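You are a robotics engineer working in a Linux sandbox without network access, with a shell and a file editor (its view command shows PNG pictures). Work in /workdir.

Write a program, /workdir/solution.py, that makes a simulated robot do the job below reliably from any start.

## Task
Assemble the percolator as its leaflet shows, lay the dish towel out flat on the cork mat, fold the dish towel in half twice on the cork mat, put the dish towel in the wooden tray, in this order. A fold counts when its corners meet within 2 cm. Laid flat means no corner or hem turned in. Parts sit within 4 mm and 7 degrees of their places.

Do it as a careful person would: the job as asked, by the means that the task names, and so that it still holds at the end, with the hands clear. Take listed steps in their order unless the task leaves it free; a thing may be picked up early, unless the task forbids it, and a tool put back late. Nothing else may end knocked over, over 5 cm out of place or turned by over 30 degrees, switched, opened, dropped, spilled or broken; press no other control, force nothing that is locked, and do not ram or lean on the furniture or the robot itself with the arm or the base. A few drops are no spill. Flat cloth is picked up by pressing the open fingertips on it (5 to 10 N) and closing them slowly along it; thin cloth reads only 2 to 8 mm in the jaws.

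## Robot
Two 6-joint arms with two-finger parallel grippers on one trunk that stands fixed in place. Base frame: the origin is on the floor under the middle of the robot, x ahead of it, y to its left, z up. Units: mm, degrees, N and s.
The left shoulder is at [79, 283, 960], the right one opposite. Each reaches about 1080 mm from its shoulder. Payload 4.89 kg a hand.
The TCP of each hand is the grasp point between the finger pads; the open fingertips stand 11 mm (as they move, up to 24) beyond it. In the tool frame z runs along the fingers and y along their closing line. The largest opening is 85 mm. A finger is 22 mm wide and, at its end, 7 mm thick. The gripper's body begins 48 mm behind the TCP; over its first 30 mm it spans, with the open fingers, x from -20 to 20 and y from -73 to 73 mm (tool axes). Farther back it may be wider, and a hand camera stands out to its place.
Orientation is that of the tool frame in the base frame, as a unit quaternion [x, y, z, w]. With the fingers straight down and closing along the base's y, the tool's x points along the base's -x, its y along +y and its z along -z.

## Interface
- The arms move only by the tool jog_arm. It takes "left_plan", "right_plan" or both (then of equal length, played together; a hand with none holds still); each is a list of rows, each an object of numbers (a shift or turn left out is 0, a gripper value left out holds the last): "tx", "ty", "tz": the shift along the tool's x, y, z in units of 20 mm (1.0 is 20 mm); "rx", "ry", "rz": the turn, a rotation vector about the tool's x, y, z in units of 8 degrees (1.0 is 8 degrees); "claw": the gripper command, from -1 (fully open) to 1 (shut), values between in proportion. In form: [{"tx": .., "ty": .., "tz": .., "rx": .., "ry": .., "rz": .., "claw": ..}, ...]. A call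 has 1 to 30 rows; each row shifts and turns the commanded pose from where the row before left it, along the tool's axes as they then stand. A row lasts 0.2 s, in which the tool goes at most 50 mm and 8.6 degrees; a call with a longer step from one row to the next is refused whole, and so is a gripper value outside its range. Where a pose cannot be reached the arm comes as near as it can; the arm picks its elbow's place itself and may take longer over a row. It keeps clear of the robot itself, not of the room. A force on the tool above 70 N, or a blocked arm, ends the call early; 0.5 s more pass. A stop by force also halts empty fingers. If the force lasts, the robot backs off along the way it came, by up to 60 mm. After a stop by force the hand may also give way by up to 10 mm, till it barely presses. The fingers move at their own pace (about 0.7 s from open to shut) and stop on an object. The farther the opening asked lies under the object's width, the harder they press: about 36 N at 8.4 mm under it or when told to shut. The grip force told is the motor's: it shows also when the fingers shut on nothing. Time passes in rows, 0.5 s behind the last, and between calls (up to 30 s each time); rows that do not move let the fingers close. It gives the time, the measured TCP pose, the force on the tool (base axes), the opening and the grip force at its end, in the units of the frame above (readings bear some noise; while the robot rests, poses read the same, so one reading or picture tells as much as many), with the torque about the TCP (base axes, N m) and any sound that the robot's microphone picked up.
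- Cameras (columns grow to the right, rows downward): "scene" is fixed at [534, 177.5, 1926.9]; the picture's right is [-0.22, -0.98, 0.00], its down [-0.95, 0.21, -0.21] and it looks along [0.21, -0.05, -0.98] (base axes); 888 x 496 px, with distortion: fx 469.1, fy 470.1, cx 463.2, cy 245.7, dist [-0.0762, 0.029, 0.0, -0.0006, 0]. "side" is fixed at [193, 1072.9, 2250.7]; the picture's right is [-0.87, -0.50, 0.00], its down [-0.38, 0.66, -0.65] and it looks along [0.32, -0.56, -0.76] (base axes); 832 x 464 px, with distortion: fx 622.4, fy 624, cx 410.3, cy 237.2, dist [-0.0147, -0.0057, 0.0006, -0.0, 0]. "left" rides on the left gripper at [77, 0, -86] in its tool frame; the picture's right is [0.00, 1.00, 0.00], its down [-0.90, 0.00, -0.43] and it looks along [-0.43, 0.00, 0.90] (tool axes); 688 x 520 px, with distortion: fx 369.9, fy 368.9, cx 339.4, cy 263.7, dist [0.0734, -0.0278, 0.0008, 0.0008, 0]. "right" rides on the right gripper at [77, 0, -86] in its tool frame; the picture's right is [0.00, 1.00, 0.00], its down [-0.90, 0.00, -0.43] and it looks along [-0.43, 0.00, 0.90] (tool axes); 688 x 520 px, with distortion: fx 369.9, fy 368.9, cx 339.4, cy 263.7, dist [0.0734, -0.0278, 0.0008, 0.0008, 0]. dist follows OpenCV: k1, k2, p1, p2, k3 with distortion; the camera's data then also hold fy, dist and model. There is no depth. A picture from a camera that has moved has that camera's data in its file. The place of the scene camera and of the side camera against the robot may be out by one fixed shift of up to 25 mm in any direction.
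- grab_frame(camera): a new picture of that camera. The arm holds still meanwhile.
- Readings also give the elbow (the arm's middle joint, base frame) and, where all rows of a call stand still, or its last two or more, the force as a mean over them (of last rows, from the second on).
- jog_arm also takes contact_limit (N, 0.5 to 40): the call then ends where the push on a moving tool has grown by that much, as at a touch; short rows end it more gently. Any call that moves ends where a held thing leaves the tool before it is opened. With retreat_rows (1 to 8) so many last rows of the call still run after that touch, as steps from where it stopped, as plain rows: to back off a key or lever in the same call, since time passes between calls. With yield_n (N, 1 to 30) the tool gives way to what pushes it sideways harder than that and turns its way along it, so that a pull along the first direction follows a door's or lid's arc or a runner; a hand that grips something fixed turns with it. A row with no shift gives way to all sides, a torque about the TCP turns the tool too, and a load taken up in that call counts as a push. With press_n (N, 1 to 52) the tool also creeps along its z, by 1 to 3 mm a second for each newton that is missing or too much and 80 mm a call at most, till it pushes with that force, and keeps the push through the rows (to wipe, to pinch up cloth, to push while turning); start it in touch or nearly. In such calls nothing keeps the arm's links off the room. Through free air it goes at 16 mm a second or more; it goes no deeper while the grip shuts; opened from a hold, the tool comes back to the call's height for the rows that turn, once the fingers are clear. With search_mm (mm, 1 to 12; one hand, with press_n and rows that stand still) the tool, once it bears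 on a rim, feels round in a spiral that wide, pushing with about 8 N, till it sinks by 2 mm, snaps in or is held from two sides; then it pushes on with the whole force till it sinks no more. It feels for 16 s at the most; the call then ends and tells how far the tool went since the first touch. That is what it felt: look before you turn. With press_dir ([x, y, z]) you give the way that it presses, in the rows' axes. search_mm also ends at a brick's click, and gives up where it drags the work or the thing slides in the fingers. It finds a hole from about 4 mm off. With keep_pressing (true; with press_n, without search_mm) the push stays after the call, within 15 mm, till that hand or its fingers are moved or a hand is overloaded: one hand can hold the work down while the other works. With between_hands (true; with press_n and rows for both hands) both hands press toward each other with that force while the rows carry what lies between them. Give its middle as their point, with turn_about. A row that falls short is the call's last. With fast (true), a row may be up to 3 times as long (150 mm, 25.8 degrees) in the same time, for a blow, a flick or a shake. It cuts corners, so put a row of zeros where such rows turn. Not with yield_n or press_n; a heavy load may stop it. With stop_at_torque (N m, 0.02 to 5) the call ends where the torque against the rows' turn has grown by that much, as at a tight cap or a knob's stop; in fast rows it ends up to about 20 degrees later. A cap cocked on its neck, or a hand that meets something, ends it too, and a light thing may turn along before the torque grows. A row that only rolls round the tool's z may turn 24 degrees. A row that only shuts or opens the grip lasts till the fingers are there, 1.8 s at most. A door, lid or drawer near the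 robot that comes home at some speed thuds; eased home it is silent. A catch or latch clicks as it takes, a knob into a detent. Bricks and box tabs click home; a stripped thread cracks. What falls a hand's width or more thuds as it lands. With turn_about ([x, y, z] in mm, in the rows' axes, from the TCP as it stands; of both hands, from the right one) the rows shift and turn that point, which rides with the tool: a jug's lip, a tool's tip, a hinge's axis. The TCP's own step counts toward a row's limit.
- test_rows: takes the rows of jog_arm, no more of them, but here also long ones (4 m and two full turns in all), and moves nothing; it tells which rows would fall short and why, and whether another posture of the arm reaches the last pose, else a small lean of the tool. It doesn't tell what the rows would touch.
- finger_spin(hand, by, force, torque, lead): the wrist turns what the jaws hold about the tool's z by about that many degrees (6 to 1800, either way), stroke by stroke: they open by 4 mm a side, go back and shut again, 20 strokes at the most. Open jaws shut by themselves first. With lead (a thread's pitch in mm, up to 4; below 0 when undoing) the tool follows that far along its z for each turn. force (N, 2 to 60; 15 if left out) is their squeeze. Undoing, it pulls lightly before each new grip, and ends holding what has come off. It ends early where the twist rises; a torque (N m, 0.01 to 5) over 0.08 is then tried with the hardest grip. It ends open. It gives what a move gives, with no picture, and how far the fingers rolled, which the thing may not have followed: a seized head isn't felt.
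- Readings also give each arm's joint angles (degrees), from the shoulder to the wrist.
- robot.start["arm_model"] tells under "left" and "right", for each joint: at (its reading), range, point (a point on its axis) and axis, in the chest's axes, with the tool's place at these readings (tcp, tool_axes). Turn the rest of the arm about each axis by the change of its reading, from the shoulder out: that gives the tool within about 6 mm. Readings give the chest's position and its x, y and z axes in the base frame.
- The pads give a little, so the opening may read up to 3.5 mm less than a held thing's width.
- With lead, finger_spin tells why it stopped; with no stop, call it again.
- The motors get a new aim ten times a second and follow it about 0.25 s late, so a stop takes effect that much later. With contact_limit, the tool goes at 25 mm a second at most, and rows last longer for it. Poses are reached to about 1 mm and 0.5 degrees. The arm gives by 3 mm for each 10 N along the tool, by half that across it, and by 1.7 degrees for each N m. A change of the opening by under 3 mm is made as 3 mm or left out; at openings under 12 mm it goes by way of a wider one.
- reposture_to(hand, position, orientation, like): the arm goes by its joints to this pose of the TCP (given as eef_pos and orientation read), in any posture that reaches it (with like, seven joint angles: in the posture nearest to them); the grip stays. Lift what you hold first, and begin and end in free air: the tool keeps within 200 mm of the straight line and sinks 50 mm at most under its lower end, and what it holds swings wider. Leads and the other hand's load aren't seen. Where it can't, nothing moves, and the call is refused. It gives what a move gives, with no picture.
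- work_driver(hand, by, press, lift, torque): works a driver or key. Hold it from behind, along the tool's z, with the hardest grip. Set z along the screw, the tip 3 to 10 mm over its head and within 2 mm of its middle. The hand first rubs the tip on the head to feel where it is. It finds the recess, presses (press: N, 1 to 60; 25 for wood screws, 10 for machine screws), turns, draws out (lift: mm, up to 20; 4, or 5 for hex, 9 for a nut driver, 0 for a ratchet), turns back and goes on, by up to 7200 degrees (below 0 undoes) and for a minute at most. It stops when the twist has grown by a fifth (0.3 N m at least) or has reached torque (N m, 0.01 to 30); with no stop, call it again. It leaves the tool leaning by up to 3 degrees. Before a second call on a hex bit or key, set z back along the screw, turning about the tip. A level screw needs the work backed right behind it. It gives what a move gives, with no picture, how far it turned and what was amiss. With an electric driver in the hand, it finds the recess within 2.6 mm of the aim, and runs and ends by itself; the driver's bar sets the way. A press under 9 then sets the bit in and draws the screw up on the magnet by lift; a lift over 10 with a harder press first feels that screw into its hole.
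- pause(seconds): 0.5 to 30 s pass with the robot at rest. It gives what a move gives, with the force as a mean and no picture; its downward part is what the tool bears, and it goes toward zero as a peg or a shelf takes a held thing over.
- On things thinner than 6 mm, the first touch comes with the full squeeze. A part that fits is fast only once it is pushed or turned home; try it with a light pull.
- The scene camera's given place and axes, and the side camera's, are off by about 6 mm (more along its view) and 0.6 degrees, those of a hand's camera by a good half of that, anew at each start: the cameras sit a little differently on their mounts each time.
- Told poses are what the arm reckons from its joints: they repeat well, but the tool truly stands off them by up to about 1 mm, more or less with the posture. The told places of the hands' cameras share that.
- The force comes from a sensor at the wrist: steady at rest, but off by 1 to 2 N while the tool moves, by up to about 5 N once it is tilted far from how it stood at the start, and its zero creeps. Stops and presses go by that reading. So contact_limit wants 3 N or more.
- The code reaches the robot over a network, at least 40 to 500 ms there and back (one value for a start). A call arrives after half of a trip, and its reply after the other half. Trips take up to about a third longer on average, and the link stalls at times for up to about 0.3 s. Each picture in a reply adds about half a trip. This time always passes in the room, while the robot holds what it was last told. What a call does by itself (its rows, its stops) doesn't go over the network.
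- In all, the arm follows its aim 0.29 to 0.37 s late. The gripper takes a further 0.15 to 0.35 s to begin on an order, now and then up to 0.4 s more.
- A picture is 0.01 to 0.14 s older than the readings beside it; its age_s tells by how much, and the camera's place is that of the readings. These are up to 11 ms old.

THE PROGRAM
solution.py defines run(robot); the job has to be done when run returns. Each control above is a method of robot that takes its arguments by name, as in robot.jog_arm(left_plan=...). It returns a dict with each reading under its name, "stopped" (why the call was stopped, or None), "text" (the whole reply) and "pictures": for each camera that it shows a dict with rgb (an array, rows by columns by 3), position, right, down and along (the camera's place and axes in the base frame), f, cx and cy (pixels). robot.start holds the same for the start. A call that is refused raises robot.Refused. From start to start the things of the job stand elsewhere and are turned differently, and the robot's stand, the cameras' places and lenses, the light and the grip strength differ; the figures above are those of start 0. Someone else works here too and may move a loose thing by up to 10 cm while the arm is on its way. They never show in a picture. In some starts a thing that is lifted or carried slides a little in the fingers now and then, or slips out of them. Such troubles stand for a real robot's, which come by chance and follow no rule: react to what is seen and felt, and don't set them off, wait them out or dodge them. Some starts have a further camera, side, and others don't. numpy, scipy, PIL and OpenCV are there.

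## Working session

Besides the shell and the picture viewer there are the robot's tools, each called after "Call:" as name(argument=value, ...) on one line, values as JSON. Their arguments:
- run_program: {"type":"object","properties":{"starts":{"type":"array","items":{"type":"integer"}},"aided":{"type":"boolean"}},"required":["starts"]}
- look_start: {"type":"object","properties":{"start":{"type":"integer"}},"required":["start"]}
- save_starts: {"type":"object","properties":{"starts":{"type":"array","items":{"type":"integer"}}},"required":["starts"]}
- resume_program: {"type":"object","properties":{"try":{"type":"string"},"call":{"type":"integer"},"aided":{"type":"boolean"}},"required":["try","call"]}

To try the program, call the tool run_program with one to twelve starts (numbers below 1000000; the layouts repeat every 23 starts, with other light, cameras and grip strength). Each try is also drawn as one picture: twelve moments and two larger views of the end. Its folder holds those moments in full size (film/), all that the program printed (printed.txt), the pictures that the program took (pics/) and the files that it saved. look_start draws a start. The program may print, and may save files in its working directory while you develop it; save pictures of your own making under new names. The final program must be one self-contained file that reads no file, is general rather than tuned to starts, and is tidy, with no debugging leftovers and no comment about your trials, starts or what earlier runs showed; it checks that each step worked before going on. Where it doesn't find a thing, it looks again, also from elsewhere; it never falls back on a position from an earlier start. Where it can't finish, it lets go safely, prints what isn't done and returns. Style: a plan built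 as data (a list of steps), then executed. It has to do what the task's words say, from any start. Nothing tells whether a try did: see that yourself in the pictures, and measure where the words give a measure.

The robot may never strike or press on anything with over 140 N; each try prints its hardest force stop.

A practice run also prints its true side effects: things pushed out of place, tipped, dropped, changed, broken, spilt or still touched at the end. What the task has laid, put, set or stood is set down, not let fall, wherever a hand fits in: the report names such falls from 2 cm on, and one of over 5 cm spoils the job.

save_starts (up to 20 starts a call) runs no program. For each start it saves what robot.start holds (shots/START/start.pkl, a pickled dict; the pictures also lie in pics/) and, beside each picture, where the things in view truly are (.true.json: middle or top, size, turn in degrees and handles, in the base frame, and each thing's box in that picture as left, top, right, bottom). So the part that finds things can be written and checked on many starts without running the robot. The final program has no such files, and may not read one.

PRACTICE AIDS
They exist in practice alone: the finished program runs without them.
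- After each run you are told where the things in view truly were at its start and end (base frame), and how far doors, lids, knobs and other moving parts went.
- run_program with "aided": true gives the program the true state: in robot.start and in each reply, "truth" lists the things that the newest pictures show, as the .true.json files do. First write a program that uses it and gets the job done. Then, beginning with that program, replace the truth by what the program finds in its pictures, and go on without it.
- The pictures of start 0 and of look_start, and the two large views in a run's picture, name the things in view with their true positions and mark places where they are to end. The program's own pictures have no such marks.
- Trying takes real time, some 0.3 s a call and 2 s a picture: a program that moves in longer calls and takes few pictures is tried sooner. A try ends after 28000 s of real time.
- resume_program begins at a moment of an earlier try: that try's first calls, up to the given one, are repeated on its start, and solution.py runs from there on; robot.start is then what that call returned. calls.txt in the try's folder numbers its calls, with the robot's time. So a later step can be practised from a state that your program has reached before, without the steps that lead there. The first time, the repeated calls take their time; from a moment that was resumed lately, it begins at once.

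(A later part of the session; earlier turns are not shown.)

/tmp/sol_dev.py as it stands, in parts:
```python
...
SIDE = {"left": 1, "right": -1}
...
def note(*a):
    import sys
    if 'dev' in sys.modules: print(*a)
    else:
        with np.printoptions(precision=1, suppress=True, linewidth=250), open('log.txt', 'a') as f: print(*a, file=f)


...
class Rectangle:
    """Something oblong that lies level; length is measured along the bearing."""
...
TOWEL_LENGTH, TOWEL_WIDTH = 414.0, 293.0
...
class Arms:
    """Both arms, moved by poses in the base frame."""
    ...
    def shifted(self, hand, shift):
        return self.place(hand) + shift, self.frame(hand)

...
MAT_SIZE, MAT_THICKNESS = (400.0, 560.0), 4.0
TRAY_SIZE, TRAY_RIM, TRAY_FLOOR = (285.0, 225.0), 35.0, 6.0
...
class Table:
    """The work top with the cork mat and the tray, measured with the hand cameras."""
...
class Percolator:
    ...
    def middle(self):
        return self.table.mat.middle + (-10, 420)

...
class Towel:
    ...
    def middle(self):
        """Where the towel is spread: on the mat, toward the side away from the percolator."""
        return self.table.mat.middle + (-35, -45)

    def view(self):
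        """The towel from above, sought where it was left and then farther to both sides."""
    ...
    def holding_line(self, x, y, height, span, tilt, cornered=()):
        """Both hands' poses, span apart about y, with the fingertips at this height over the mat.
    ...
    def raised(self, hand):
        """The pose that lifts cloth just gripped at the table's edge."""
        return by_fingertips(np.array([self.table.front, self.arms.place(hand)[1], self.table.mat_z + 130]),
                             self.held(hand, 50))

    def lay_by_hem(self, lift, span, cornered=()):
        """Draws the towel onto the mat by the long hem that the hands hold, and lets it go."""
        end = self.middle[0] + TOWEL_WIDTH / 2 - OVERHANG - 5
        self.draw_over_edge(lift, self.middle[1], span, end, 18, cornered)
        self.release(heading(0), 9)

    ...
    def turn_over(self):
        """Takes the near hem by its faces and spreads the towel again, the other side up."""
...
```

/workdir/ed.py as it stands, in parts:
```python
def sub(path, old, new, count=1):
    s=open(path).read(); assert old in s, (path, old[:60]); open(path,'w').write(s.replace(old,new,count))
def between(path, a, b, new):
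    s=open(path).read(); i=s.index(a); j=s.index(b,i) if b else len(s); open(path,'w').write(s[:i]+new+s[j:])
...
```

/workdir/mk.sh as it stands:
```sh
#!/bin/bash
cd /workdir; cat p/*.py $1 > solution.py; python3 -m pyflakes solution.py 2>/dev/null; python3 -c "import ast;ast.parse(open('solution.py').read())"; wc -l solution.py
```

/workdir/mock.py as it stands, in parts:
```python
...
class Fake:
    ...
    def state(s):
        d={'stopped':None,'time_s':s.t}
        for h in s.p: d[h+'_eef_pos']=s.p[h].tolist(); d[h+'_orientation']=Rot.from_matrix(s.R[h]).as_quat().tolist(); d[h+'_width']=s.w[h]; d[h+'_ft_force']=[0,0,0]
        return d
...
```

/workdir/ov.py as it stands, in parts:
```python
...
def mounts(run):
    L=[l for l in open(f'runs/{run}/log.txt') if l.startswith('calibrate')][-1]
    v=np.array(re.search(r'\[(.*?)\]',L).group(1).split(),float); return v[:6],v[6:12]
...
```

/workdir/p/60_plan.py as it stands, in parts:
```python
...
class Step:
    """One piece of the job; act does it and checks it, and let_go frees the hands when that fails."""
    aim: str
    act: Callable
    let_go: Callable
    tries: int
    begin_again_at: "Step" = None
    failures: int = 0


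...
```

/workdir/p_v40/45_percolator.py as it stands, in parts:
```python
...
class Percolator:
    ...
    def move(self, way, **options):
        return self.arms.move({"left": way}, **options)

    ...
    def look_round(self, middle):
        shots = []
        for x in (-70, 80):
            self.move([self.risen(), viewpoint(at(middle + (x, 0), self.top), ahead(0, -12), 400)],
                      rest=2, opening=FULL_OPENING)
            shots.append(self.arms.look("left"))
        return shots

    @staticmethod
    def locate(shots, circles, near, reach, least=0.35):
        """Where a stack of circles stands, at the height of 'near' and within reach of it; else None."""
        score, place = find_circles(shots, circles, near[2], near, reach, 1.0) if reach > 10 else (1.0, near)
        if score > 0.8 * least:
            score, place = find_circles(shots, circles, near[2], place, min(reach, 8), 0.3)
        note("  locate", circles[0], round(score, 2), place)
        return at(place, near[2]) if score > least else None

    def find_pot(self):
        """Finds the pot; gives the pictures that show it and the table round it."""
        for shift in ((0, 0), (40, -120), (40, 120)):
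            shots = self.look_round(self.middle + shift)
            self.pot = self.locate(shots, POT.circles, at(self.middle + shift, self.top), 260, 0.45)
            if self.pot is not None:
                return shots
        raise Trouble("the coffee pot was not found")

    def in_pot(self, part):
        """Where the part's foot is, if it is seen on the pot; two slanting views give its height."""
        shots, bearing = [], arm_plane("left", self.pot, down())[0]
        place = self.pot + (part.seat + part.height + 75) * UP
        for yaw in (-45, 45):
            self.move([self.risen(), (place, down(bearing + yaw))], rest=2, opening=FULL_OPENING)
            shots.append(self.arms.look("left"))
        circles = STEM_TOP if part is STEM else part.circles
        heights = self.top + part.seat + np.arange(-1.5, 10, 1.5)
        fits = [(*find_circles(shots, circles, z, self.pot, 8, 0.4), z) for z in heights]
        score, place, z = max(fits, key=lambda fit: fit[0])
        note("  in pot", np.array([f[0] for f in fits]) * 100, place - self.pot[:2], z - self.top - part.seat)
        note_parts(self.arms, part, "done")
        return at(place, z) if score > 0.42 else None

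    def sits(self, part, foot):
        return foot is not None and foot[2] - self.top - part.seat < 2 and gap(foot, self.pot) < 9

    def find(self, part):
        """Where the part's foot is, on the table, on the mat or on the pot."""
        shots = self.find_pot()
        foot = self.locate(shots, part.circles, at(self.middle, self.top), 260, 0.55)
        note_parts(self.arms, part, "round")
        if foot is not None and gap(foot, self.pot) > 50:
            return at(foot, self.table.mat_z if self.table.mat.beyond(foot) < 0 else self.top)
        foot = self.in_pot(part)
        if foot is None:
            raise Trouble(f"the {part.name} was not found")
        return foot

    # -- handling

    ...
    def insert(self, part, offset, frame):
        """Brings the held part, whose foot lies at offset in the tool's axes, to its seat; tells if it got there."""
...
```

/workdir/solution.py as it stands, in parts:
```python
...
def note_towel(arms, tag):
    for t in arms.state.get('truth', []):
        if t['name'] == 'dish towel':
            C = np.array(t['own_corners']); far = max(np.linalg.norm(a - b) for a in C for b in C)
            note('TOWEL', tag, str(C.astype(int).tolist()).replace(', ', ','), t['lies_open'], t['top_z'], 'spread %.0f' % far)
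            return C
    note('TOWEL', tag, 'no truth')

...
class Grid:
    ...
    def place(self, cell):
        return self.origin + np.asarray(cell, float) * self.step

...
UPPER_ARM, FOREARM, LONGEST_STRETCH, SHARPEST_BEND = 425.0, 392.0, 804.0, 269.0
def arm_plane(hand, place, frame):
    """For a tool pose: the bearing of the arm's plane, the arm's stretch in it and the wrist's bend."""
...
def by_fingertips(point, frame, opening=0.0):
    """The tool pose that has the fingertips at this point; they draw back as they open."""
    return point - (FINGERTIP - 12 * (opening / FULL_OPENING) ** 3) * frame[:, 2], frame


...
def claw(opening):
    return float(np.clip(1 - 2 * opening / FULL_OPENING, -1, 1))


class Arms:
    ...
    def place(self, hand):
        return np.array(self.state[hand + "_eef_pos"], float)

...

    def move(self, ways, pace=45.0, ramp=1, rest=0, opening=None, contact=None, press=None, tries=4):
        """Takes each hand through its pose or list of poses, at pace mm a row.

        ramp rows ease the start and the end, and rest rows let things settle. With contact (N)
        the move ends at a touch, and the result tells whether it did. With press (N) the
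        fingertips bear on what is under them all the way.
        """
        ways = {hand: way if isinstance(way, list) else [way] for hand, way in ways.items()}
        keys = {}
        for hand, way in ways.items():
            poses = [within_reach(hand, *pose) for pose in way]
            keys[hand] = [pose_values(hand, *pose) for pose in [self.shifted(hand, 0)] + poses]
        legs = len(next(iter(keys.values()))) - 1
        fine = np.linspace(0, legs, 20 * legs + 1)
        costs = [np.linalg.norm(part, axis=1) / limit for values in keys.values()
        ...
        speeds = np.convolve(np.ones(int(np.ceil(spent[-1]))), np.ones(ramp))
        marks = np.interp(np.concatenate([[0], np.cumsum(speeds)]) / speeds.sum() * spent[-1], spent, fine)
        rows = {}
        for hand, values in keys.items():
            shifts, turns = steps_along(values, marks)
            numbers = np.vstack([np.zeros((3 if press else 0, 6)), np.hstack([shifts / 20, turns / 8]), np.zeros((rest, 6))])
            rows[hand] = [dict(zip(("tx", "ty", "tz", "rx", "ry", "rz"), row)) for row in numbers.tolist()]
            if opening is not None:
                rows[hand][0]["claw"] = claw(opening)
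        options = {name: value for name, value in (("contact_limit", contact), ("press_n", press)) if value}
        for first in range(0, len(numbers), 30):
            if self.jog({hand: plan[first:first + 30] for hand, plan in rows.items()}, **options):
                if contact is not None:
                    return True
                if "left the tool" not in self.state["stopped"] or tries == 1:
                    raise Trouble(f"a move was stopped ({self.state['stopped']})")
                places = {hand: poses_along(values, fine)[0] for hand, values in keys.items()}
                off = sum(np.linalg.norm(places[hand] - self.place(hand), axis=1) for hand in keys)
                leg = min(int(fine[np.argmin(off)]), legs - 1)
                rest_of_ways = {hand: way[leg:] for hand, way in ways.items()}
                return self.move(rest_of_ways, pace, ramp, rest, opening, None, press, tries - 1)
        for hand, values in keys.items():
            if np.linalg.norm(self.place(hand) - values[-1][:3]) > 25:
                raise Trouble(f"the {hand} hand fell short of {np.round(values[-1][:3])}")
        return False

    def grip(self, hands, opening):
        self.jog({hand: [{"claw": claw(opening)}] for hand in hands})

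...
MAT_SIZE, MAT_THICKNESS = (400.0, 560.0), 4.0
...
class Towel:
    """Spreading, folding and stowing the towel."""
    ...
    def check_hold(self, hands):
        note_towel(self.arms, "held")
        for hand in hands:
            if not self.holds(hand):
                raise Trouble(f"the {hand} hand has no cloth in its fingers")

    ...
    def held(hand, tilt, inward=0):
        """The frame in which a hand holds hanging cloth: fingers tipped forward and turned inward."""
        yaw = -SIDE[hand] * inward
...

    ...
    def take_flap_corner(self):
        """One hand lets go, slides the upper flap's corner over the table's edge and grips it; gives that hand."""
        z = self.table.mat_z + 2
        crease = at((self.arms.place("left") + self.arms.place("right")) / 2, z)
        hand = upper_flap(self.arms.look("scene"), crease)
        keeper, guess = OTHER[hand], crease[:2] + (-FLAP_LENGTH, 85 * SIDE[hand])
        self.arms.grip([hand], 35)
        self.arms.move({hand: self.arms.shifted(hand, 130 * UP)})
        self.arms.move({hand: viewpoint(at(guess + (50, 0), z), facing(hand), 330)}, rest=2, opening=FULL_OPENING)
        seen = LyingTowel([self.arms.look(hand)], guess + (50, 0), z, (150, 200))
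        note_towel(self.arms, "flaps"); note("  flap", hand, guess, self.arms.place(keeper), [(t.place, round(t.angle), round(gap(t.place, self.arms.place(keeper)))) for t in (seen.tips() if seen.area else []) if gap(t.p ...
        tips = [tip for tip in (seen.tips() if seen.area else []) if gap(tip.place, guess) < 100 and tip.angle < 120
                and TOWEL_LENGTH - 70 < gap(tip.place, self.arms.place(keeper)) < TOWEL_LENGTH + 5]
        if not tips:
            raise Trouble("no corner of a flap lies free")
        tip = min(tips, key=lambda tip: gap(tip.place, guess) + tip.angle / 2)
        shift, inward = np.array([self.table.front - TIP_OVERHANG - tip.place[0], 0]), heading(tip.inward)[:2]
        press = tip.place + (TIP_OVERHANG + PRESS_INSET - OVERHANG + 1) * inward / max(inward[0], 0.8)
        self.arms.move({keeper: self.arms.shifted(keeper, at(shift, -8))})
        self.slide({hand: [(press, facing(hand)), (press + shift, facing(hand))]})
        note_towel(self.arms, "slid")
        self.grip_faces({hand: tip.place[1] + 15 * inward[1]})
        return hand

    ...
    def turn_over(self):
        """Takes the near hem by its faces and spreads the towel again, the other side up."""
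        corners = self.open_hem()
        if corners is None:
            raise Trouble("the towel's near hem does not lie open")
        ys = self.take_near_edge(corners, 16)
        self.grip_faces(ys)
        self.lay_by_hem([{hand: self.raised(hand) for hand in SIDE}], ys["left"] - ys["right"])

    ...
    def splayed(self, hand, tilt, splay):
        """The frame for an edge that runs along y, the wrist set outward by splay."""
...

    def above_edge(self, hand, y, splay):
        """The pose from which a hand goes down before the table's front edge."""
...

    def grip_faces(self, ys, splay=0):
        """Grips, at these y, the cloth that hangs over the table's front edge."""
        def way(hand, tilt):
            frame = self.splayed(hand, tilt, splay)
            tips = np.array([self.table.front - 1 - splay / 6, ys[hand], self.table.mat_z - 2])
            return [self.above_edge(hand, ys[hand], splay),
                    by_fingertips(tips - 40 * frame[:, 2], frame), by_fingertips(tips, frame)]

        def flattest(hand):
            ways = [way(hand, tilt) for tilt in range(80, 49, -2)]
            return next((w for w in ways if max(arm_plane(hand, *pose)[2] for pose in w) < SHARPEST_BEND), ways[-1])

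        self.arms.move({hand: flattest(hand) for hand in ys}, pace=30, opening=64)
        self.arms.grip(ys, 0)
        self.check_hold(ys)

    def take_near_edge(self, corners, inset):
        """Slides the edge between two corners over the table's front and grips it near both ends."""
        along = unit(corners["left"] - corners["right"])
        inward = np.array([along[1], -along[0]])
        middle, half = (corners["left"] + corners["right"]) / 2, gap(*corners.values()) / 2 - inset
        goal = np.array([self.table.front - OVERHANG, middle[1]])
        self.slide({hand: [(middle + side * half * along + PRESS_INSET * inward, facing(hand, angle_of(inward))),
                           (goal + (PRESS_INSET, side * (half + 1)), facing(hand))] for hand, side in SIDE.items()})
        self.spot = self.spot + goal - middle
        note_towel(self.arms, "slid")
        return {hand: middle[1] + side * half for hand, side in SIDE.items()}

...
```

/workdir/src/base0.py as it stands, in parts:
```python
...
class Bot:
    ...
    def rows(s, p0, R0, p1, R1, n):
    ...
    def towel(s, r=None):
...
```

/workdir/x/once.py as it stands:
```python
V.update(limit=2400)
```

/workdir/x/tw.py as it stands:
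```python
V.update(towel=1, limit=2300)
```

```bash
cd /workdir && cp -r p p_v42 && cat > /tmp/e1.py <<'EOF'
import sys; sys.path.insert(0,'/workdir')
from ed import *
sub(A,'''    def move(self, ways, pace=45.0, ramp=1, rest=0, opening=None, contact=None, press=None, tries=4):
        """Takes each hand through its pose or list of poses, at pace mm a row.

        ramp rows ease the start and the end, and rest rows let things settle. With contact (N)
        the move ends at a touch, and the result tells whether it did. With press (N) the
        fingertips bear on what is under them all the way.
        """''','''    def move(self, ways, pace=45.0, ramp=1, rest=0, opening=None, closing=None, contact=None, press=None, tries=4):
        """Takes each hand through its pose or list of poses, at pace mm a row.

        ramp rows ease the start and the end, and rest rows let things settle. The fingers go to opening
        at once, or to closing evenly along the way. With contact (N) the move ends at a touch, and the
        result tells whether it did. With press (N) the fingertips bear on what is under them all the way.
        """''')
sub(A,'''                rows[hand][0]["claw"] = claw(opening)
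''','''                rows[hand][0]["claw"] = claw(opening)
            if closing is not None:
                for row, stage in zip(rows[hand], np.linspace(self.opening(hand), closing, len(numbers) + 1)[1:]):
                    row["claw"] = claw(stage)
''')
sub(A,"pace, ramp, rest, opening, None, press, tries - 1)","pace, ramp, rest, opening, closing, None, press, tries - 1)")
between(T,'    def grip_faces(self','    def take_near_edge','''    @staticmethod
    def flattest(hand, way):
        """way(tilt) for the most level fingers that the wrist's bend allows."""
        ways = [way(hand, tilt) for tilt in range(80, 49, -2)]
        return next((w for w in ways if max(arm_plane(hand, *pose)[2] for pose in w) < SHARPEST_BEND), ways[-1])

    def grip_faces(self, ys, splay=0):
        """Grips, at these y, the folded cloth that juts over the table's front edge."""
        def way(hand, tilt):
            frame = self.splayed(hand, tilt, splay)
            tips = np.array([self.table.front - 1 - splay / 6, ys[hand], self.table.mat_z - 2])
            return [self.above_edge(hand, ys[hand], splay),
                    by_fingertips(tips - 40 * frame[:, 2], frame), by_fingertips(tips, frame)]

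        self.arms.move({hand: self.flattest(hand, way) for hand in ys}, pace=30, opening=64)
        self.arms.grip(ys, 0)
        self.check_hold(ys)

    def scoop_up(self, ys):
        """Grips, at these y, a single layer that hangs over the table's front edge.

        The lower finger draws outward as it rises, so that a drooping corner is not folded under.
        """
        def way(hand, tilt):
            frame = self.held(hand, tilt)
            upward = frame[:, 1] * np.sign(frame[2, 1])
            edge = np.array([self.table.front, ys[hand], self.table.mat_z - MAT_THICKNESS])
            return [self.above_edge(hand, ys[hand], 0)] + [
                by_fingertips(edge + (x, 0, z) + opening / 2 * upward, frame, opening)
                for x, z, opening in ((-48, -24, 52), (-3, -30, 52), (-3, -20, 52), (-10, -2, 52), (-3, -3, 14))]

        ways = {hand: self.flattest(hand, way) for hand in ys}
        self.arms.move({hand: ways[hand][:3] for hand in ys}, pace=30, opening=52)
        note_towel(self.arms, "under")
        self.arms.move({hand: ways[hand][3:5] for hand in ys}, pace=8)
        note_towel(self.arms, "scooped")
        self.arms.move({hand: ways[hand][5:] for hand in ys}, pace=3.5, closing=14)
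        note_towel(self.arms, "closing")
        self.arms.grip(ys, 0)
        self.check_hold(ys)

''')
sub(T,"self.grip_faces({hand: tip.place[1] + 15 * inward[1]})","self.scoop_up({hand: tip.place[1] + 15 * inward[1]})")
sub(T,'''        self.grip_faces(ys)
        self.lay_by_hem''','''        self.scoop_up(ys)
        self.lay_by_hem''')
EOF
python3 /tmp/e1.py && ./mk.sh x/tw.py && cat mock3.py | head -70; grep -n "move(" p/45_percolator.py | grep -v "=" | head; python3 - <<'EOF'
import importlib.util,numpy as np
s=importlib.util.spec_from_file_location('s','/workdir/solution.py'); m=importlib.util.module_from_spec(s); s.loader.exec_module(m)
T=m.Towel(None,None)
for h in m.SIDE:
    print(np.abs(T.held(h,75)-T.splayed(h,75,0)).max(), T.held(h,75).round(2))
EOF
```

```text
1718 solution.py
from mock import *
S.note=lambda *a:None; S.note_seen=lambda *a:None
Real=S.LyingTowel
def synth(poly,mid,half=(290,400)):
    t=Real.__new__(Real); t.grid=g=S.Grid(mid,*half,1.0); m=np.zeros(g.shape,np.uint8)
    cv2.fillPoly(m,[g.cell(np.array(poly,float))[:,::-1].round().astype(np.int32)],1); t.mask=m>0; t.area=float(m.sum())
    t.outline=g.place(S.border(t.mask)); t.middle=g.xy[t.mask].mean(axis=0); t.depth=S.ndimage.distance_transform_edt(t.mask); t.whole=True; t.weave=np.zeros(g.shape); return t
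rect=lambda m,*a:S.Rectangle(np.array(m,float),*a).corners()
for my in (-110,-10,90):
  for flap in (1,-1):
    r=Fake(); A=S.Arms(r); A.look=lambda h:None; T=S.Table(A); T.mat=S.Rectangle(np.array([810.,my]),0,400,560); T.mat_z=744; T.front=588; T.tray=S.Rectangle(np.array([790.,my-423]),0,285,225); W=S.Towel(A,T)
    def low(hand):
        g=S.at(A.place(S.OTHER[hand]),1020)
        for i,d in ((35,400),(55,300),(15,300)): A.move({hand:W.level_view(hand,g,i,d)},opening=85)
        return g
    W.lowest_corner=low; y0=my-40; side=1 if my-45>0 else -1
    flaps=[(850,y0+253),(850,y0-253),(850-239,y0+flap*85)]
    Q=[lambda:rect((800,my),30,250,120),lambda:flaps,lambda:rect(W.middle-(50,0),88,412,293),lambda:rect(W.middle,88,412,293),lambda:rect(W.middle,90,412,293)+np.array([[0,1],[0,1],[0,-1],[0,-1]])*0,
       lambda:rect(W.spot,0,296,208),lambda:rect((570+148,W.spot[1]),0,296,208),lambda:rect(W.spot,90,208,150),lambda:rect(W.spot,5,208,150),lambda:rect(T.tray.middle,0,208,150)]
    A.look=lambda h:h; S.drift=lambda *a:np.zeros(2); S.upper_flap=lambda *a:'left' if flap==1 else 'right'; S.LyingTowel=lambda shots,mid,z,half=(290,400),on_wood=0:synth(Q.pop(0)(),mid,half)
    print(my,flap)
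    for f in (W.spread,W.fold_once,W.fold_again,W.stow):
        f(0)
        if f==W.spread or flap==1: r.report(f.__name__)
    A.move({'left':W.hang_pose('left'),'right':W.level_view('right',S.at(W.middle,1050),35,300)}); r.w['left']=3.; W.let_go(); r.report('lower'); assert not Q
43:    def move(self, way, **options):
44:        return self.arms.move({"left": way}, **options)
55:            self.move([self.risen(), viewpoint(at(middle + (x, 0), self.top), ahead(0, -12), 400)],
139:            self.move([self.risen(), (at(place, max(self.risen()[0][2], place[2])), frame), (place, frame)],
176:        self.move([self.arms.shifted("left", (self.top + CARRY_HEIGHT - foot()[2]) * UP),
230:        self.move(self.risen())Traceback (most recent call last):
  File "<stdin>", line 2, in <module>
  File "<frozen importlib._bootstrap_external>", line 1023, in exec_module
  File "<frozen importlib._bootstrap>", line 488, in _call_with_frames_removed
  File "/workdir/solution.py", line 1662, in <module>
    @dataclass(eq=False)
     ~~~~~~~~~^^^^^^^^^^
    return _process_class(cls, init, repr, eq, order, unsafe_hash,
                          frozen, match_args, kw_only, slots,
                          weakref_slot)
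    and _is_type(type, cls, dataclasses, dataclasses.KW_ONLY,
        ~~~~~~~~^^^^^^^^^^^^^^^^^^^^^^^^^^^^^^^^^^^^^^^^^^^^^
                 _is_kw_only))):
                 ^^^^^^^^^^^^
    ns = sys.modules.get(cls.__module__).__dict__
         ^^^^^^^^^^^^^^^^^^^^^^^^^^^^^^^^^^^^^^^^
AttributeError: 'NoneType' object has no attribute '__dict__'. Did you mean: '__dir__'?
```

```bash
cd /workdir && sed -i 's/    begin_again_at: "Step" = None/    begin_again_at: object = None/' p/60_plan.py && ./mk.sh x/tw.py && python3 - <<'EOF'
import importlib.util,numpy as np
s=importlib.util.spec_from_file_location('s','/workdir/solution.py'); m=importlib.util.module_from_spec(s); s.loader.exec_module(m)
T=m.Towel(None,None)
for h in m.SIDE:
    print(np.abs(T.held(h,75)-T.splayed(h,75,0)).max(), T.held(h,75).round(2))
EOF
python3 mock3.py | cut -c1-200 | head -50
```

```text
1718 solution.py
2.220446049250313e-16 [[ 0.    0.26  0.97]
 [ 1.    0.   -0.  ]
 [-0.    0.97 -0.26]]
2.220446049250313e-16 [[-0.   -0.26  0.97]
 [-1.    0.   -0.  ]
 [-0.   -0.97 -0.26]]
-110 1
spread t116 {'lroll': 98.06, 'lstretch': 801.89, 'lbend': 256.91, 'l-sing': -0.66, 'rroll': 115.85, 'rstretch': 803.63, 'rbend': 264.21, 'r-sing': -0.55, '-gap': -256.0}
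fold_once t143 {'lroll': 73.18, 'lstretch': 802.46, 'lbend': 115.68, 'l-sing': -0.89, 'rroll': 81.55, 'rstretch': 802.94, 'rbend': 117.31, 'r-sing': -0.82, '-gap': -241.0}
fold_again t166 {'lroll': 83.64, 'lstretch': 803.3, 'lbend': 262.49, 'l-sing': -0.89, 'rroll': 83.31, 'rstretch': 803.39, 'rbend': 265.57, 'r-sing': -0.98, '-gap': -164.0}
stow t216 {'lroll': 89.84, 'lstretch': 742.43, 'lbend': 103.88, 'l-sing': -1.0, '-gap': -201.0, 'rroll': 112.16, 'rstretch': 755.3, 'rbend': 243.88, 'r-sing': -0.62}
lower t220 {'lroll': 89.88, 'lstretch': 800.8, 'lbend': 125.12, 'l-sing': -0.99, 'rroll': 104.12, 'rstretch': 675.73, 'rbend': 188.91, 'r-sing': -0.71, '-gap': -474.0}
-110 -1
spread t116 {'lroll': 98.06, 'lstretch': 803.87, 'lbend': 256.91, 'l-sing': -0.67, 'rroll': 115.85, 'rstretch': 803.64, 'rbend': 266.15, 'r-sing': -0.55, '-gap': -256.0}
lower t220 {'lroll': 89.88, 'lstretch': 803.3, 'lbend': 262.49, 'l-sing': -0.89, 'rroll': 112.16, 'rstretch': 803.39, 'rbend': 265.57, 'r-sing': -0.62, '-gap': -164.0}
-10 1
spread t116 {'lroll': 99.84, 'lstretch': 803.63, 'lbend': 266.47, 'l-sing': -0.62, 'rroll': 112.52, 'rstretch': 803.23, 'rbend': 264.13, 'r-sing': -0.6, '-gap': -256.0}
fold_once t142 {'lroll': 73.18, 'lstretch': 802.46, 'lbend': 127.3, 'l-sing': -0.89, 'rroll': 81.55, 'rstretch': 802.94, 'rbend': 117.31, 'r-sing': -0.82, '-gap': -241.0}
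fold_again t165 {'lroll': 83.64, 'lstretch': 803.3, 'lbend': 262.49, 'l-sing': -0.89, 'rroll': 83.31, 'rstretch': 803.39, 'rbend': 265.57, 'r-sing': -0.98, '-gap': -164.0}
stow t215 {'lroll': 100.47, 'lstretch': 742.07, 'lbend': 104.19, 'l-sing': -1.0, '-gap': -256.0, 'rroll': 111.71, 'rstretch': 755.3, 'rbend': 246.87, 'r-sing': -0.62}
lower t219 {'lroll': 100.06, 'lstretch': 803.51, 'lbend': 118.11, 'l-sing': -0.99, 'rroll': 95.97, 'rstretch': 670.71, 'rbend': 196.26, 'r-sing': -0.85, '-gap': -444.0}
-10 -1
spread t116 {'lroll': 99.84, 'lstretch': 803.59, 'lbend': 266.47, 'l-sing': -0.62, 'rroll': 112.52, 'rstretch': 802.42, 'rbend': 265.38, 'r-sing': -0.6, '-gap': -256.0}
lower t219 {'lroll': 100.47, 'lstretch': 803.51, 'lbend': 262.49, 'l-sing': -0.89, 'rroll': 111.71, 'rstretch': 803.39, 'rbend': 265.57, 'r-sing': -0.62, '-gap': -164.0}
90 1
spread t115 {'lroll': 115.0, 'lstretch': 803.84, 'lbend': 265.38, 'l-sing': -0.56, 'rroll': 98.49, 'rstretch': 803.94, 'rbend': 266.5, 'r-sing': -0.66, '-gap': -256.0}
fold_once t141 {'lroll': 81.55, 'lstretch': 802.98, 'lbend': 117.31, 'l-sing': -0.82, 'rroll': 73.18, 'rstretch': 802.46, 'rbend': 128.04, 'r-sing': -0.89, '-gap': -241.0}
fold_again t164 {'lroll': 83.31, 'lstretch': 803.39, 'lbend': 265.57, 'l-sing': -0.98, 'rroll': 83.64, 'rstretch': 803.3, 'rbend': 262.49, 'r-sing': -0.89, '-gap': -164.0}
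stow t209 {'lroll': 110.88, 'lstretch': 745.92, 'lbend': 104.14, 'l-sing': -1.0, '-gap': -256.0, 'rroll': 97.87, 'rstretch': 764.39, 'rbend': 265.61, 'r-sing': -0.88}
lower t213 {'lroll': 110.33, 'lstretch': 785.17, 'lbend': 120.01, 'l-sing': -0.97, 'rroll': 87.94, 'rstretch': 680.14, 'rbend': 198.27, 'r-sing': -0.93, '-gap': -419.0}
90 -1
spread t115 {'lroll': 115.0, 'lstretch': 803.81, 'lbend': 264.1, 'l-sing': -0.56, 'rroll': 98.49, 'rstretch': 803.94, 'rbend': 266.5, 'r-sing': -0.66, '-gap': -256.0}
lower t214 {'lroll': 110.88, 'lstretch': 803.39, 'lbend': 265.57, 'l-sing': -0.82, 'rroll': 97.87, 'rstretch': 803.3, 'rbend': 265.61, 'r-sing': -0.88, '-gap': -164.0}
```

```bash
cd /workdir && for s in 142 143; do echo $s; grep -n "grip_faces\|grip " runs/042_start$s/log.txt | head -12 | cut -c1-120; head -3 runs/042_start$s/calls.txt; done; cat t_p.py | head -30
```

```text
142
33: . grip r409 t70  l[743,9,1233] w1.5 r[776,-12,1495] w6.8
36: . grip r496 t76  l[774,10,1189] w1.5 r[777,-139,1042] w84.7
45: . grip r610 t94  l[775,-10,1500] w1.5 r[741,-28,1049] w2.0
52: . grip r726 t107  l[853,173,803] w1.5 r[854,-275,802] w34.8
63: . grip_faces r863 t124  l[780,173,795] w1.5 r[565,-137,748] w64.0
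64: . grip r878 t126  l[780,173,795] w1.5 r[565,-137,748] w2.0
78: . grip r1029 t146  l[756,72,1090] w45.1 r[755,-182,1090] w45.1
97: . grip r1198 t185  l[804,21,1064] w2.0 r[780,-11,1495] w2.9
100: . grip r1253 t191  l[775,10,1191] w2.0 r[775,-222,960] w85.1
109: . grip r1355 t209  l[776,-10,1500] w2.0 r[743,-43,1049] w1.5
116: . grip r1467 t222  l[854,172,803] w2.0 r[853,-274,802] w34.8
127: . grip_faces r1598 t239  l[770,173,795] w2.0 r[565,-145,749] w64.0
1 3.6 s jog_arm
2 4.0 s grab_frame
3 4.4 s grab_frame
143
34: . grip r500 t73  l[815,21,1205] w8.0 r[776,-10,1496] w5.3
37: . grip r581 t79  l[775,9,1190] w7.6 r[774,-157,1024] w85.1
46: . grip r722 t99  l[776,-11,1500] w8.0 r[680,-5,1112] w2.3
49: . grip r783 t105  l[775,193,966] w84.7 r[776,-32,1190] w2.3
58: . grip r898 t122  l[788,12,1083] w0.0 r[774,-11,1500] w2.3
66: . grip r991 t136  l[808,3,1086] w0.0 r[774,-11,1500] w2.3
74: . grip r1085 t152  l[798,9,1093] w0.0 r[774,-11,1500] w2.3
78: . grip r1131 t162  l[715,274,1075] w45.2 r[774,-168,790] w44.8
97: . grip r1453 t199  l[807,40,1286] w1.9 r[781,-12,1496] w7.6
100: . grip r1521 t204  l[776,9,1189] w1.9 r[776,-116,1068] w85.1
109: . grip r1644 t224  l[776,-12,1500] w1.9 r[722,-83,1050] w1.9
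116: . grip r1759 t237  l[856,174,804] w35.3 r[855,-278,803] w1.9
1 3.4 s jog_arm
2 3.6 s grab_frame
3 3.9 s grab_frame
from views import *
import ast,sys
# flap look, first lay and second lay round the pinched corner
ims=[]
for run in sys.argv[1:]:
    L=open(f'runs/{run}/log.txt').read().split('\n'); m=np.array([float(x) for x in re.findall(r'calibrate \[(.*?)\]','\n'.join(L))[-1].split()])
    fs=pics(run); num=lambda f:int(f.split('/')[-1].split('_')[0]); V=views(run)
    sc=[k for k,f in enumerate(fs) if 'scene' in f and num(f)>0]
    for k,i in zip(sc,[i for i,l in enumerate(L) if l.startswith('  flap')]):
        hand=L[i].split()[1]; f=fs[k+1]; s=shot(f,85,m[:6] if hand=='left' else m[6:12]); C=np.array(ast.literal_eval(L[i-1].split()[2]))
        g=S.Grid((780,C[:,1].mean()),170,270,1.3); im,ok=s.sample(g.points(m[12]+2)); im=np.ascontiguousarray(im*(.4+.6*ok[...,None]))
        pin=[l for l in L[i+1:i+8] if '. pinch' in l]
        if pin: cv2.circle(im,tuple(g.cell(ast.literal_eval(re.search(hand[0]+r'(\[[-\d,]+\])',pin[-1])[1]))[::-1].astype(int)),16,(0,255,255),1)
        for c in C: cv2.circle(im,tuple(g.cell(c)[::-1].astype(int)),3,(0,0,255),-1)
        im=im[::-1,::-1].copy(); cv2.putText(im,f"{run[9:]} {hand} {L[i-2].split()[1] if 'weave' in L[i-2] else [x for x in L[:i] if 'weave' in x][-1].split()[1]}",(5,20),0,.7,(255,255,0),2); ims.append(im)
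        n,sh,mid,z=next(v for v in V if v[0]>num(f)); ims.append(cv2.resize(picture(sh,(780,C[:,1].mean()),z,(170,270)),im.shape[1::-1]))
show(ims,4,1660)
```

```bash
cd /workdir && ls -t x | head -20; ls x | wc -l; cat $(ls -t x/*.py | grep -v "tw.py\|once.py" | head -2); sed -n 1,16p runs/042_start142/log.txt | cut -c1-200; sed -n 56,66p runs/042_start142/log.txt | cut -c1-200; awk '$2>115 && $2<128' runs/042_start142/calls.txt
```

```text
tw.py
once.py
loop.py
e8.py
e7.py
e6.py
perc.py
e5.py
base.py
e4.py
e3.py
e2.py
e1.py
13


def run(robot):
    import traceback
    V.update(limit=2900)
    try:
        plan = make_plan(Arms(robot))
        while not execute(plan):
            note("END DONE")
            plan = plan[-4:]
            for step in plan: step.failures = 0
        note("END")
    except Exception: note('EXC', traceback.format_exc())

def experiment(robot):
    arms, table, towel = setup(robot, mat=(809.4, -9.5), left=MOUNT[:6], right=MOUNT[6:12])
    towel.view()
    out = heading(45)[:2]
    def look(tag):
        c = corners(arms)[3]
        arms.move({'left': viewpoint(c, ahead(0, 10), 190)}, rest=2, opening=70); arms.look('left')
        C = corners(arms); note('  AFTER', tag, C[3], np.linalg.norm(C[3] - C[1]).round(), np.linalg.norm(C[3] - C[0]).round(), np.linalg.norm(C[3] - C[2]).round())
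        return C[3][:2]
    d = look('start')
    for deep, opening in ((0, 18), (0, 26), (3, 22), (-3, 24), (6, 30), (0, 34)):
        try: towel.pinch({'left': (d - deep * out, 135)}, opening)
        except Trouble as e: note('TROUBLE', e)
        note('  width', arms.opening('left'))
        arms.smooth_open({'left': at(out, 0)}, 30)
        arms.move({'left': arms.shifted('left', 60 * UP)})
        d = look((deep, opening))
MOUNT = [-0.2, -0.2, -0.2, -0.5, 0.8, -7.9, 0.3, -0.1, 0.2, 1.7, 4.8, 0.6, 743.6]
STEP find 0
 . overview r5 t4  l[729,128,1089] w85.1 r[729,-127,1089] w85.1
 . overview r13 t6  l[811,128,1090] w85.1 r[811,-129,1090] w85.1
cork 740.0 0.9480846612384798
mat 0.78 [808.8 -13.1] 0.5 740.0
 . survey r34 t14  l[726,209,897] w85.1 r[726,-235,898] w85.1
 . survey r45 t18  l[653,177,872] w85.1 r[654,-204,872] w85.1
 . survey r53 t21  l[741,177,961] w85.1 r[741,-202,960] w85.1
 . survey r62 t25  l[726,145,898] w85.1 r[726,-170,898] w85.1
calibrate [  0.3   0.2   0.2   0.7   2.1  -3.8   0.4  -0.1   0.7   0.5   0.5  -2.  744.1] 1519 [0.2 0.5]
calibrate [  0.3   0.2   0.2   0.6   2.2  -3.9   0.4  -0.1   0.7   0.5   0.5  -2.  744.2] 1505 [0.2 0.5]
mat 0.98 [809.8  -9.8] 0.0 744.1659266637533
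front 588.2884445786476
 . find_tray r80 t32  l[726,144,897] w85.1 r[652,-433,992] w85.1
tray 0.9 [ 785.5 -432.2] 0.0
STEP lay the dish towel out flat on the cork mat 0
  flap right [ 614.5 -136.2] [853.5 173.5 802.9] [(array([ 639.5, -141.2]), 97, 381)]
 . take_flap_corner r772 t113  l[780,173,795] w1.5 r[664,-200,957] w85.1
 . slide r785 t115  l[780,173,795] w1.5 r[679,-130,802] w0.0
 . slide r794 t116  l[780,173,795] w1.5 r[679,-130,772] w0.0
 . slide r824 t119  l[780,173,795] w1.5 r[607,-130,769] w0.0
 . slide r838 t121  l[780,173,795] w1.5 r[606,-130,826] w0.0
TOWEL slid [[734,-311,761],[574,-140,728],[778,192,793],[633,-11,745]] 0.49 812.0 spread 506
 . grip_faces r863 t124  l[780,173,795] w1.5 r[565,-137,748] w64.0
 . grip r878 t126  l[780,173,795] w1.5 r[565,-137,748] w2.0
TOWEL held [[733,-311,761],[582,-137,743],[778,192,793],[633,-11,745]] 0.49 812.0 spread 506
 . draw_over_edge r948 t132  l[549,126,1083] w1.5 r[548,-246,1084] w2.0
57 116.2 s jog_arm
58 119.3 s jog_arm
59 120.7 s jog_arm
60 123.8 s jog_arm
61 125.8 s jog_arm
```

```bash
cd /workdir && grep -n "calibrate\|^mat\|^front\|^tray" runs/042_start143/log.txt | cut -c1-200; grep -n -B4 -A3 "grip_faces" runs/042_start143/log.txt | cut -c1-170 | sed -n 9,40p; wc -l runs/042_start143/calls.txt; nproc; free -g
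```

```text
5:mat 0.86 [811.9 -11.9] -0.5 745.0
10:calibrate [ -0.2   0.2  -0.4  -4.5  -3.4  -5.9  -0.    0.1   0.3  -1.5   0.4   3.9 744.3] 1458 [0.2 0.4]
11:calibrate [ -0.2   0.2  -0.4  -4.5  -3.4  -5.8  -0.    0.1   0.3  -1.5   0.3   3.9 744.3] 1444 [0.2 0.4]
12:mat 0.97 [810.4 -11.2] 0.0 744.2572885388578
13:front 588.9009545817971
15:tray 0.88 [ 785.7 -433.8] 0.0
--
142- . slide r2032 t277  l[667,135,773] w0.0 r[716,-244,774] w0.0
143- . slide r2053 t280  l[605,133,769] w0.0 r[605,-250,769] w0.0
144- . slide r2059 t282  l[605,133,826] w0.0 r[605,-250,826] w0.0
145-TOWEL slid [[862,-272,749],[575,-262,727],[571,147,738],[866,136,745]] 0.97 751.0 spread 510
146: . grip_faces r2062 t285  l[565,133,748] w65.0 r[567,-250,753] w63.5
147- . grip r2066 t286  l[565,133,748] w1.5 r[567,-250,753] w2.3
148-TOWEL held [[855,-277,749],[588,-255,742],[572,147,746],[866,132,745]] 0.98 753.0 spread 510
149- . draw_over_edge r2089 t290  l[546,133,1084] w1.5 r[548,-248,1084] w2.3
--
161- . slide r2134 t306  l[666,128,774] w0.0 r[664,-255,773] w0.0
162- . slide r2143 t309  l[605,129,769] w0.0 r[606,-256,769] w0.0
163- . slide r2146 t310  l[604,128,826] w0.0 r[606,-257,826] w0.0
164-TOWEL slid [[577,-271,731],[850,-253,761],[864,149,750],[571,142,732]] 0.99 761.0 spread 509
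165: . grip_faces r2149 t313  l[565,128,748] w63.8 r[567,-255,753] w65.0
166- . grip r2154 t315  l[566,128,748] w1.9 r[567,-255,753] w1.5
167-TOWEL held [[582,-271,745],[850,-253,761],[864,149,750],[570,141,747]] 0.98 761.0 spread 506
168- . draw_over_edge r2169 t319  l[548,137,1084] w1.9 r[549,-247,1084] w1.5
--
180- . slide r2216 t334  l[663,146,774] w0.0 r[650,-236,773] w0.0
181- . slide r2232 t337  l[605,149,769] w0.0 r[606,-235,769] w0.0
182- . slide r2237 t338  l[604,150,826] w0.0 r[605,-236,826] w0.0
183-TOWEL slid [[868,-252,749],[586,-247,726],[573,165,734],[868,161,745]] 0.99 750.0 spread 511
184: . grip_faces r2241 t341  l[566,148,749] w64.2 r[566,-235,752] w64.2
185- . grip r2247 t343  l[566,148,748] w1.5 r[566,-235,752] w2.3
186-TOWEL held [[857,-258,750],[587,-243,743],[571,163,747],[866,158,745]] 0.99 754.0 spread 509
187- . draw_over_edge r2273 t347  l[548,136,1085] w1.5 r[547,-249,1084] w1.9
168 runs/042_start143/calls.txt
2
               total        used        free      shared  buff/cache   available
Mem:               3           0           3           0           0           3
Swap:              0           0           0
```

```bash
cd /workdir && awk '$2>279 && $2<287' runs/042_start143/calls.txt; cat x/base.py; cat > x/e9.py <<'EOF'

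def run(robot):
    import traceback
    try:
        arms = Arms(robot); table = Table(arms); towel = Towel(arms, table)
        flap = arms.state['time_s'] < 200
        M = [0.3,0.2,0.2,0.6,2.2,-3.9,0.4,-0.1,0.7,0.5,0.5,-2.,744.2] if flap else [-0.2,0.2,-0.4,-4.5,-3.4,-5.8,0,0.1,0.3,-1.5,0.3,3.9,744.3]
        arms.mounts['left'][:], arms.mounts['right'][:], table.mat_z = M[:6], M[6:12], M[12]
        table.mat = Rectangle(np.array([809.8, -9.8] if flap else [810.4, -11.2]), 0, *MAT_SIZE); table.front = 588.3 if flap else 588.9
        table.tray = Rectangle(np.array([785.5, -433]), 0, *TRAY_SIZE)
        note("STEP lay")
        note_towel(arms, "slid")
        if flap:
            hand, keeper, span = "right", "left", TOWEL_LENGTH - 34
            towel.scoop_up({hand: -137})
            lift = [{hand: towel.raised(hand), keeper: arms.shifted(keeper, np.array([-30, 0, 100]))},
                towel.holding_line(table.front + 50, towel.middle[1], 480, span, 25, [keeper]),
                towel.holding_line(table.front - 35, towel.middle[1], 470, span, 15, [keeper])]
            towel.lay_by_hem(lift, span, [keeper])
        else:
            ys = {"left": 133, "right": -250}
            towel.scoop_up(ys)
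            towel.lay_by_hem([{hand: towel.raised(hand) for hand in SIDE}], 383)
        for _ in range(2):
            towel.turn_over()
        towel.view()
    except Exception: note('EXC', traceback.format_exc())
EOF
./mk.sh x/e9.py
```

```text
132 280.4 s jog_arm
133 281.6 s jog_arm
134 284.6 s jog_arm
135 286.5 s jog_arm


def corners(arms):
    for t in arms.state.get('truth', []):
        if t['name'] == 'dish towel': return np.array(t['own_corners'])

def setup(robot, mat=(810.4, 38.7), left=(-.2, .3, -.1, -1.4, -3.3, -4.8), right=(0, -.2, -.2, -.9, .8, -2.1)):
    arms = Arms(robot); table = Table(arms); towel = Towel(arms, table)
    arms.mounts['left'][:] = left; arms.mounts['right'][:] = right
    table.mat = Rectangle(np.array(mat), 0, *MAT_SIZE); table.mat_z = 743.8; table.front = 589.0
    return arms, table, towel

def rub(arms, shifts, force, pace=10.0, spin=0):
    n = int(np.ceil(max([abs(spin) / 6] + [np.linalg.norm(s) / pace for s in shifts.values()])))
    rows = {}
    for h, s in shifts.items():
        rows[h] = [{"tx": 0.0}] * 2
        for k in range(n):
            fr = turn(UP, spin * k / n) @ arms.frame(h)
            rows[h].append({**dict(zip(("tx", "ty", "tz"), (np.asarray(s, float) @ fr / n / 20).tolist())), "rz": -spin / n / 8})
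        rows[h].append({"tx": 0.0})
    arms.jog(rows, press_n=force)

def run(robot):
    import traceback, os
    if os.path.exists('/workdir/queue.txt'):
        Q = open('/workdir/queue.txt').read().split('\n')
        if Q[0]: V.update(eval(Q[0])); open('/workdir/queue.txt', 'w').write('\n'.join(Q[1:])); note('STEP', V)
    try: experiment(robot)
    except Exception: note('EXC', traceback.format_exc())
1744 solution.py
```

Call:
resume_program(try="042_start142", call=59, aided=true)

```text
start 142: the program ran to its end; ended at 148 s after 11 calls; force stops 0; side effects: none; picture: runs/043_start142/film.png
truly, at the start (base frame, mm): coffee pot middle [943.0, 397.0, 797.0], turned 62.0 degrees; pump stem middle [687.0, 482.0, 804.0], turned 20.0 degrees; coffee basket middle [695.0, 328.0, 758.0], turned -116.0 degrees; spreader plate middle [787.0, 323.0, 746.0], turned 159.0 degrees; coffee pot lid middle [802.0, 436.0, 759.0], turned -175.0 degrees; dish towel middle [849.0, -33.0, 767.0], its own corners [[723.0, -51.0, 745.0], [824.0, -51.0, 747.0], [1021.0, -33.0, 745.0], [833.0, -127.0, 745.0]], 21% lying open; cork mat top [810.0, -10.0, 744.0], turned -90.0 degrees; wooden tray top [790.0, -433.0, 746.0], turned -90.0 degrees
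truly, at the end (base frame, mm): coffee pot middle [943.0, 397.0, 797.0], turned 62.0 degrees; pump stem middle [687.0, 482.0, 804.0], turned 20.0 degrees; coffee basket middle [695.0, 328.0, 758.0], turned -116.0 degrees; spreader plate middle [787.0, 323.0, 746.0], turned 159.0 degrees; coffee pot lid middle [802.0, 436.0, 759.0], turned -175.0 degrees; dish towel middle [796.0, -60.0, 748.0], its own corners [[629.0, -246.0, 751.0], [924.0, -256.0, 746.0], [940.0, 126.0, 782.0], [704.0, 38.0, 745.0]], 80% lying open; cork mat top [810.0, -10.0, 744.0], turned -90.0 degrees; wooden tray top [790.0, -433.0, 746.0], turned -90.0 degrees; wooden tray middle [790.0, -433.0, 757.0], turned -90.0 degrees
```

Call:
resume_program(try="042_start143", call=133, aided=true)

```text
start 143: the program ran to its end; ended at 368 s after 41 calls; force stops 0; side effects: none; picture: runs/044_start143/film.png
truly, at the start (base frame, mm): coffee pot middle [945.0, 302.0, 797.0], turned -83.0 degrees; pump stem middle [682.0, 471.0, 804.0], turned -143.0 degrees; coffee basket middle [662.0, 360.0, 758.0], turned 142.0 degrees; spreader plate middle [799.0, 358.0, 746.0], turned 84.0 degrees; coffee pot lid middle [943.0, 461.0, 759.0], turned 109.0 degrees; dish towel middle [814.0, -64.0, 769.0], its own corners [[711.0, 2.0, 751.0], [782.0, -65.0, 745.0], [949.0, -107.0, 747.0], [780.0, -33.0, 805.0]], 17% lying open; cork mat top [810.0, -10.0, 744.0], turned -90.0 degrees; wooden tray top [790.0, -433.0, 746.0], turned -90.0 degrees
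truly, at the end (base frame, mm): coffee pot middle [945.0, 302.0, 797.0], turned -83.0 degrees; pump stem middle [682.0, 471.0, 804.0], turned -143.0 degrees; coffee basket middle [662.0, 360.0, 758.0], turned 142.0 degrees; spreader plate middle [799.0, 358.0, 746.0], turned 84.0 degrees; coffee pot lid middle [943.0, 461.0, 759.0], turned 109.0 degrees; dish towel middle [765.0, -55.0, 745.0], its own corners [[619.0, -266.0, 745.0], [915.0, -260.0, 747.0], [915.0, 153.0, 747.0], [619.0, 151.0, 745.0]], 100% lying open; cork mat top [810.0, -10.0, 744.0], turned -90.0 degrees; wooden tray top [790.0, -433.0, 746.0], turned -90.0 degrees; wooden tray middle [790.0, -433.0, 757.0], turned -90.0 degrees
```

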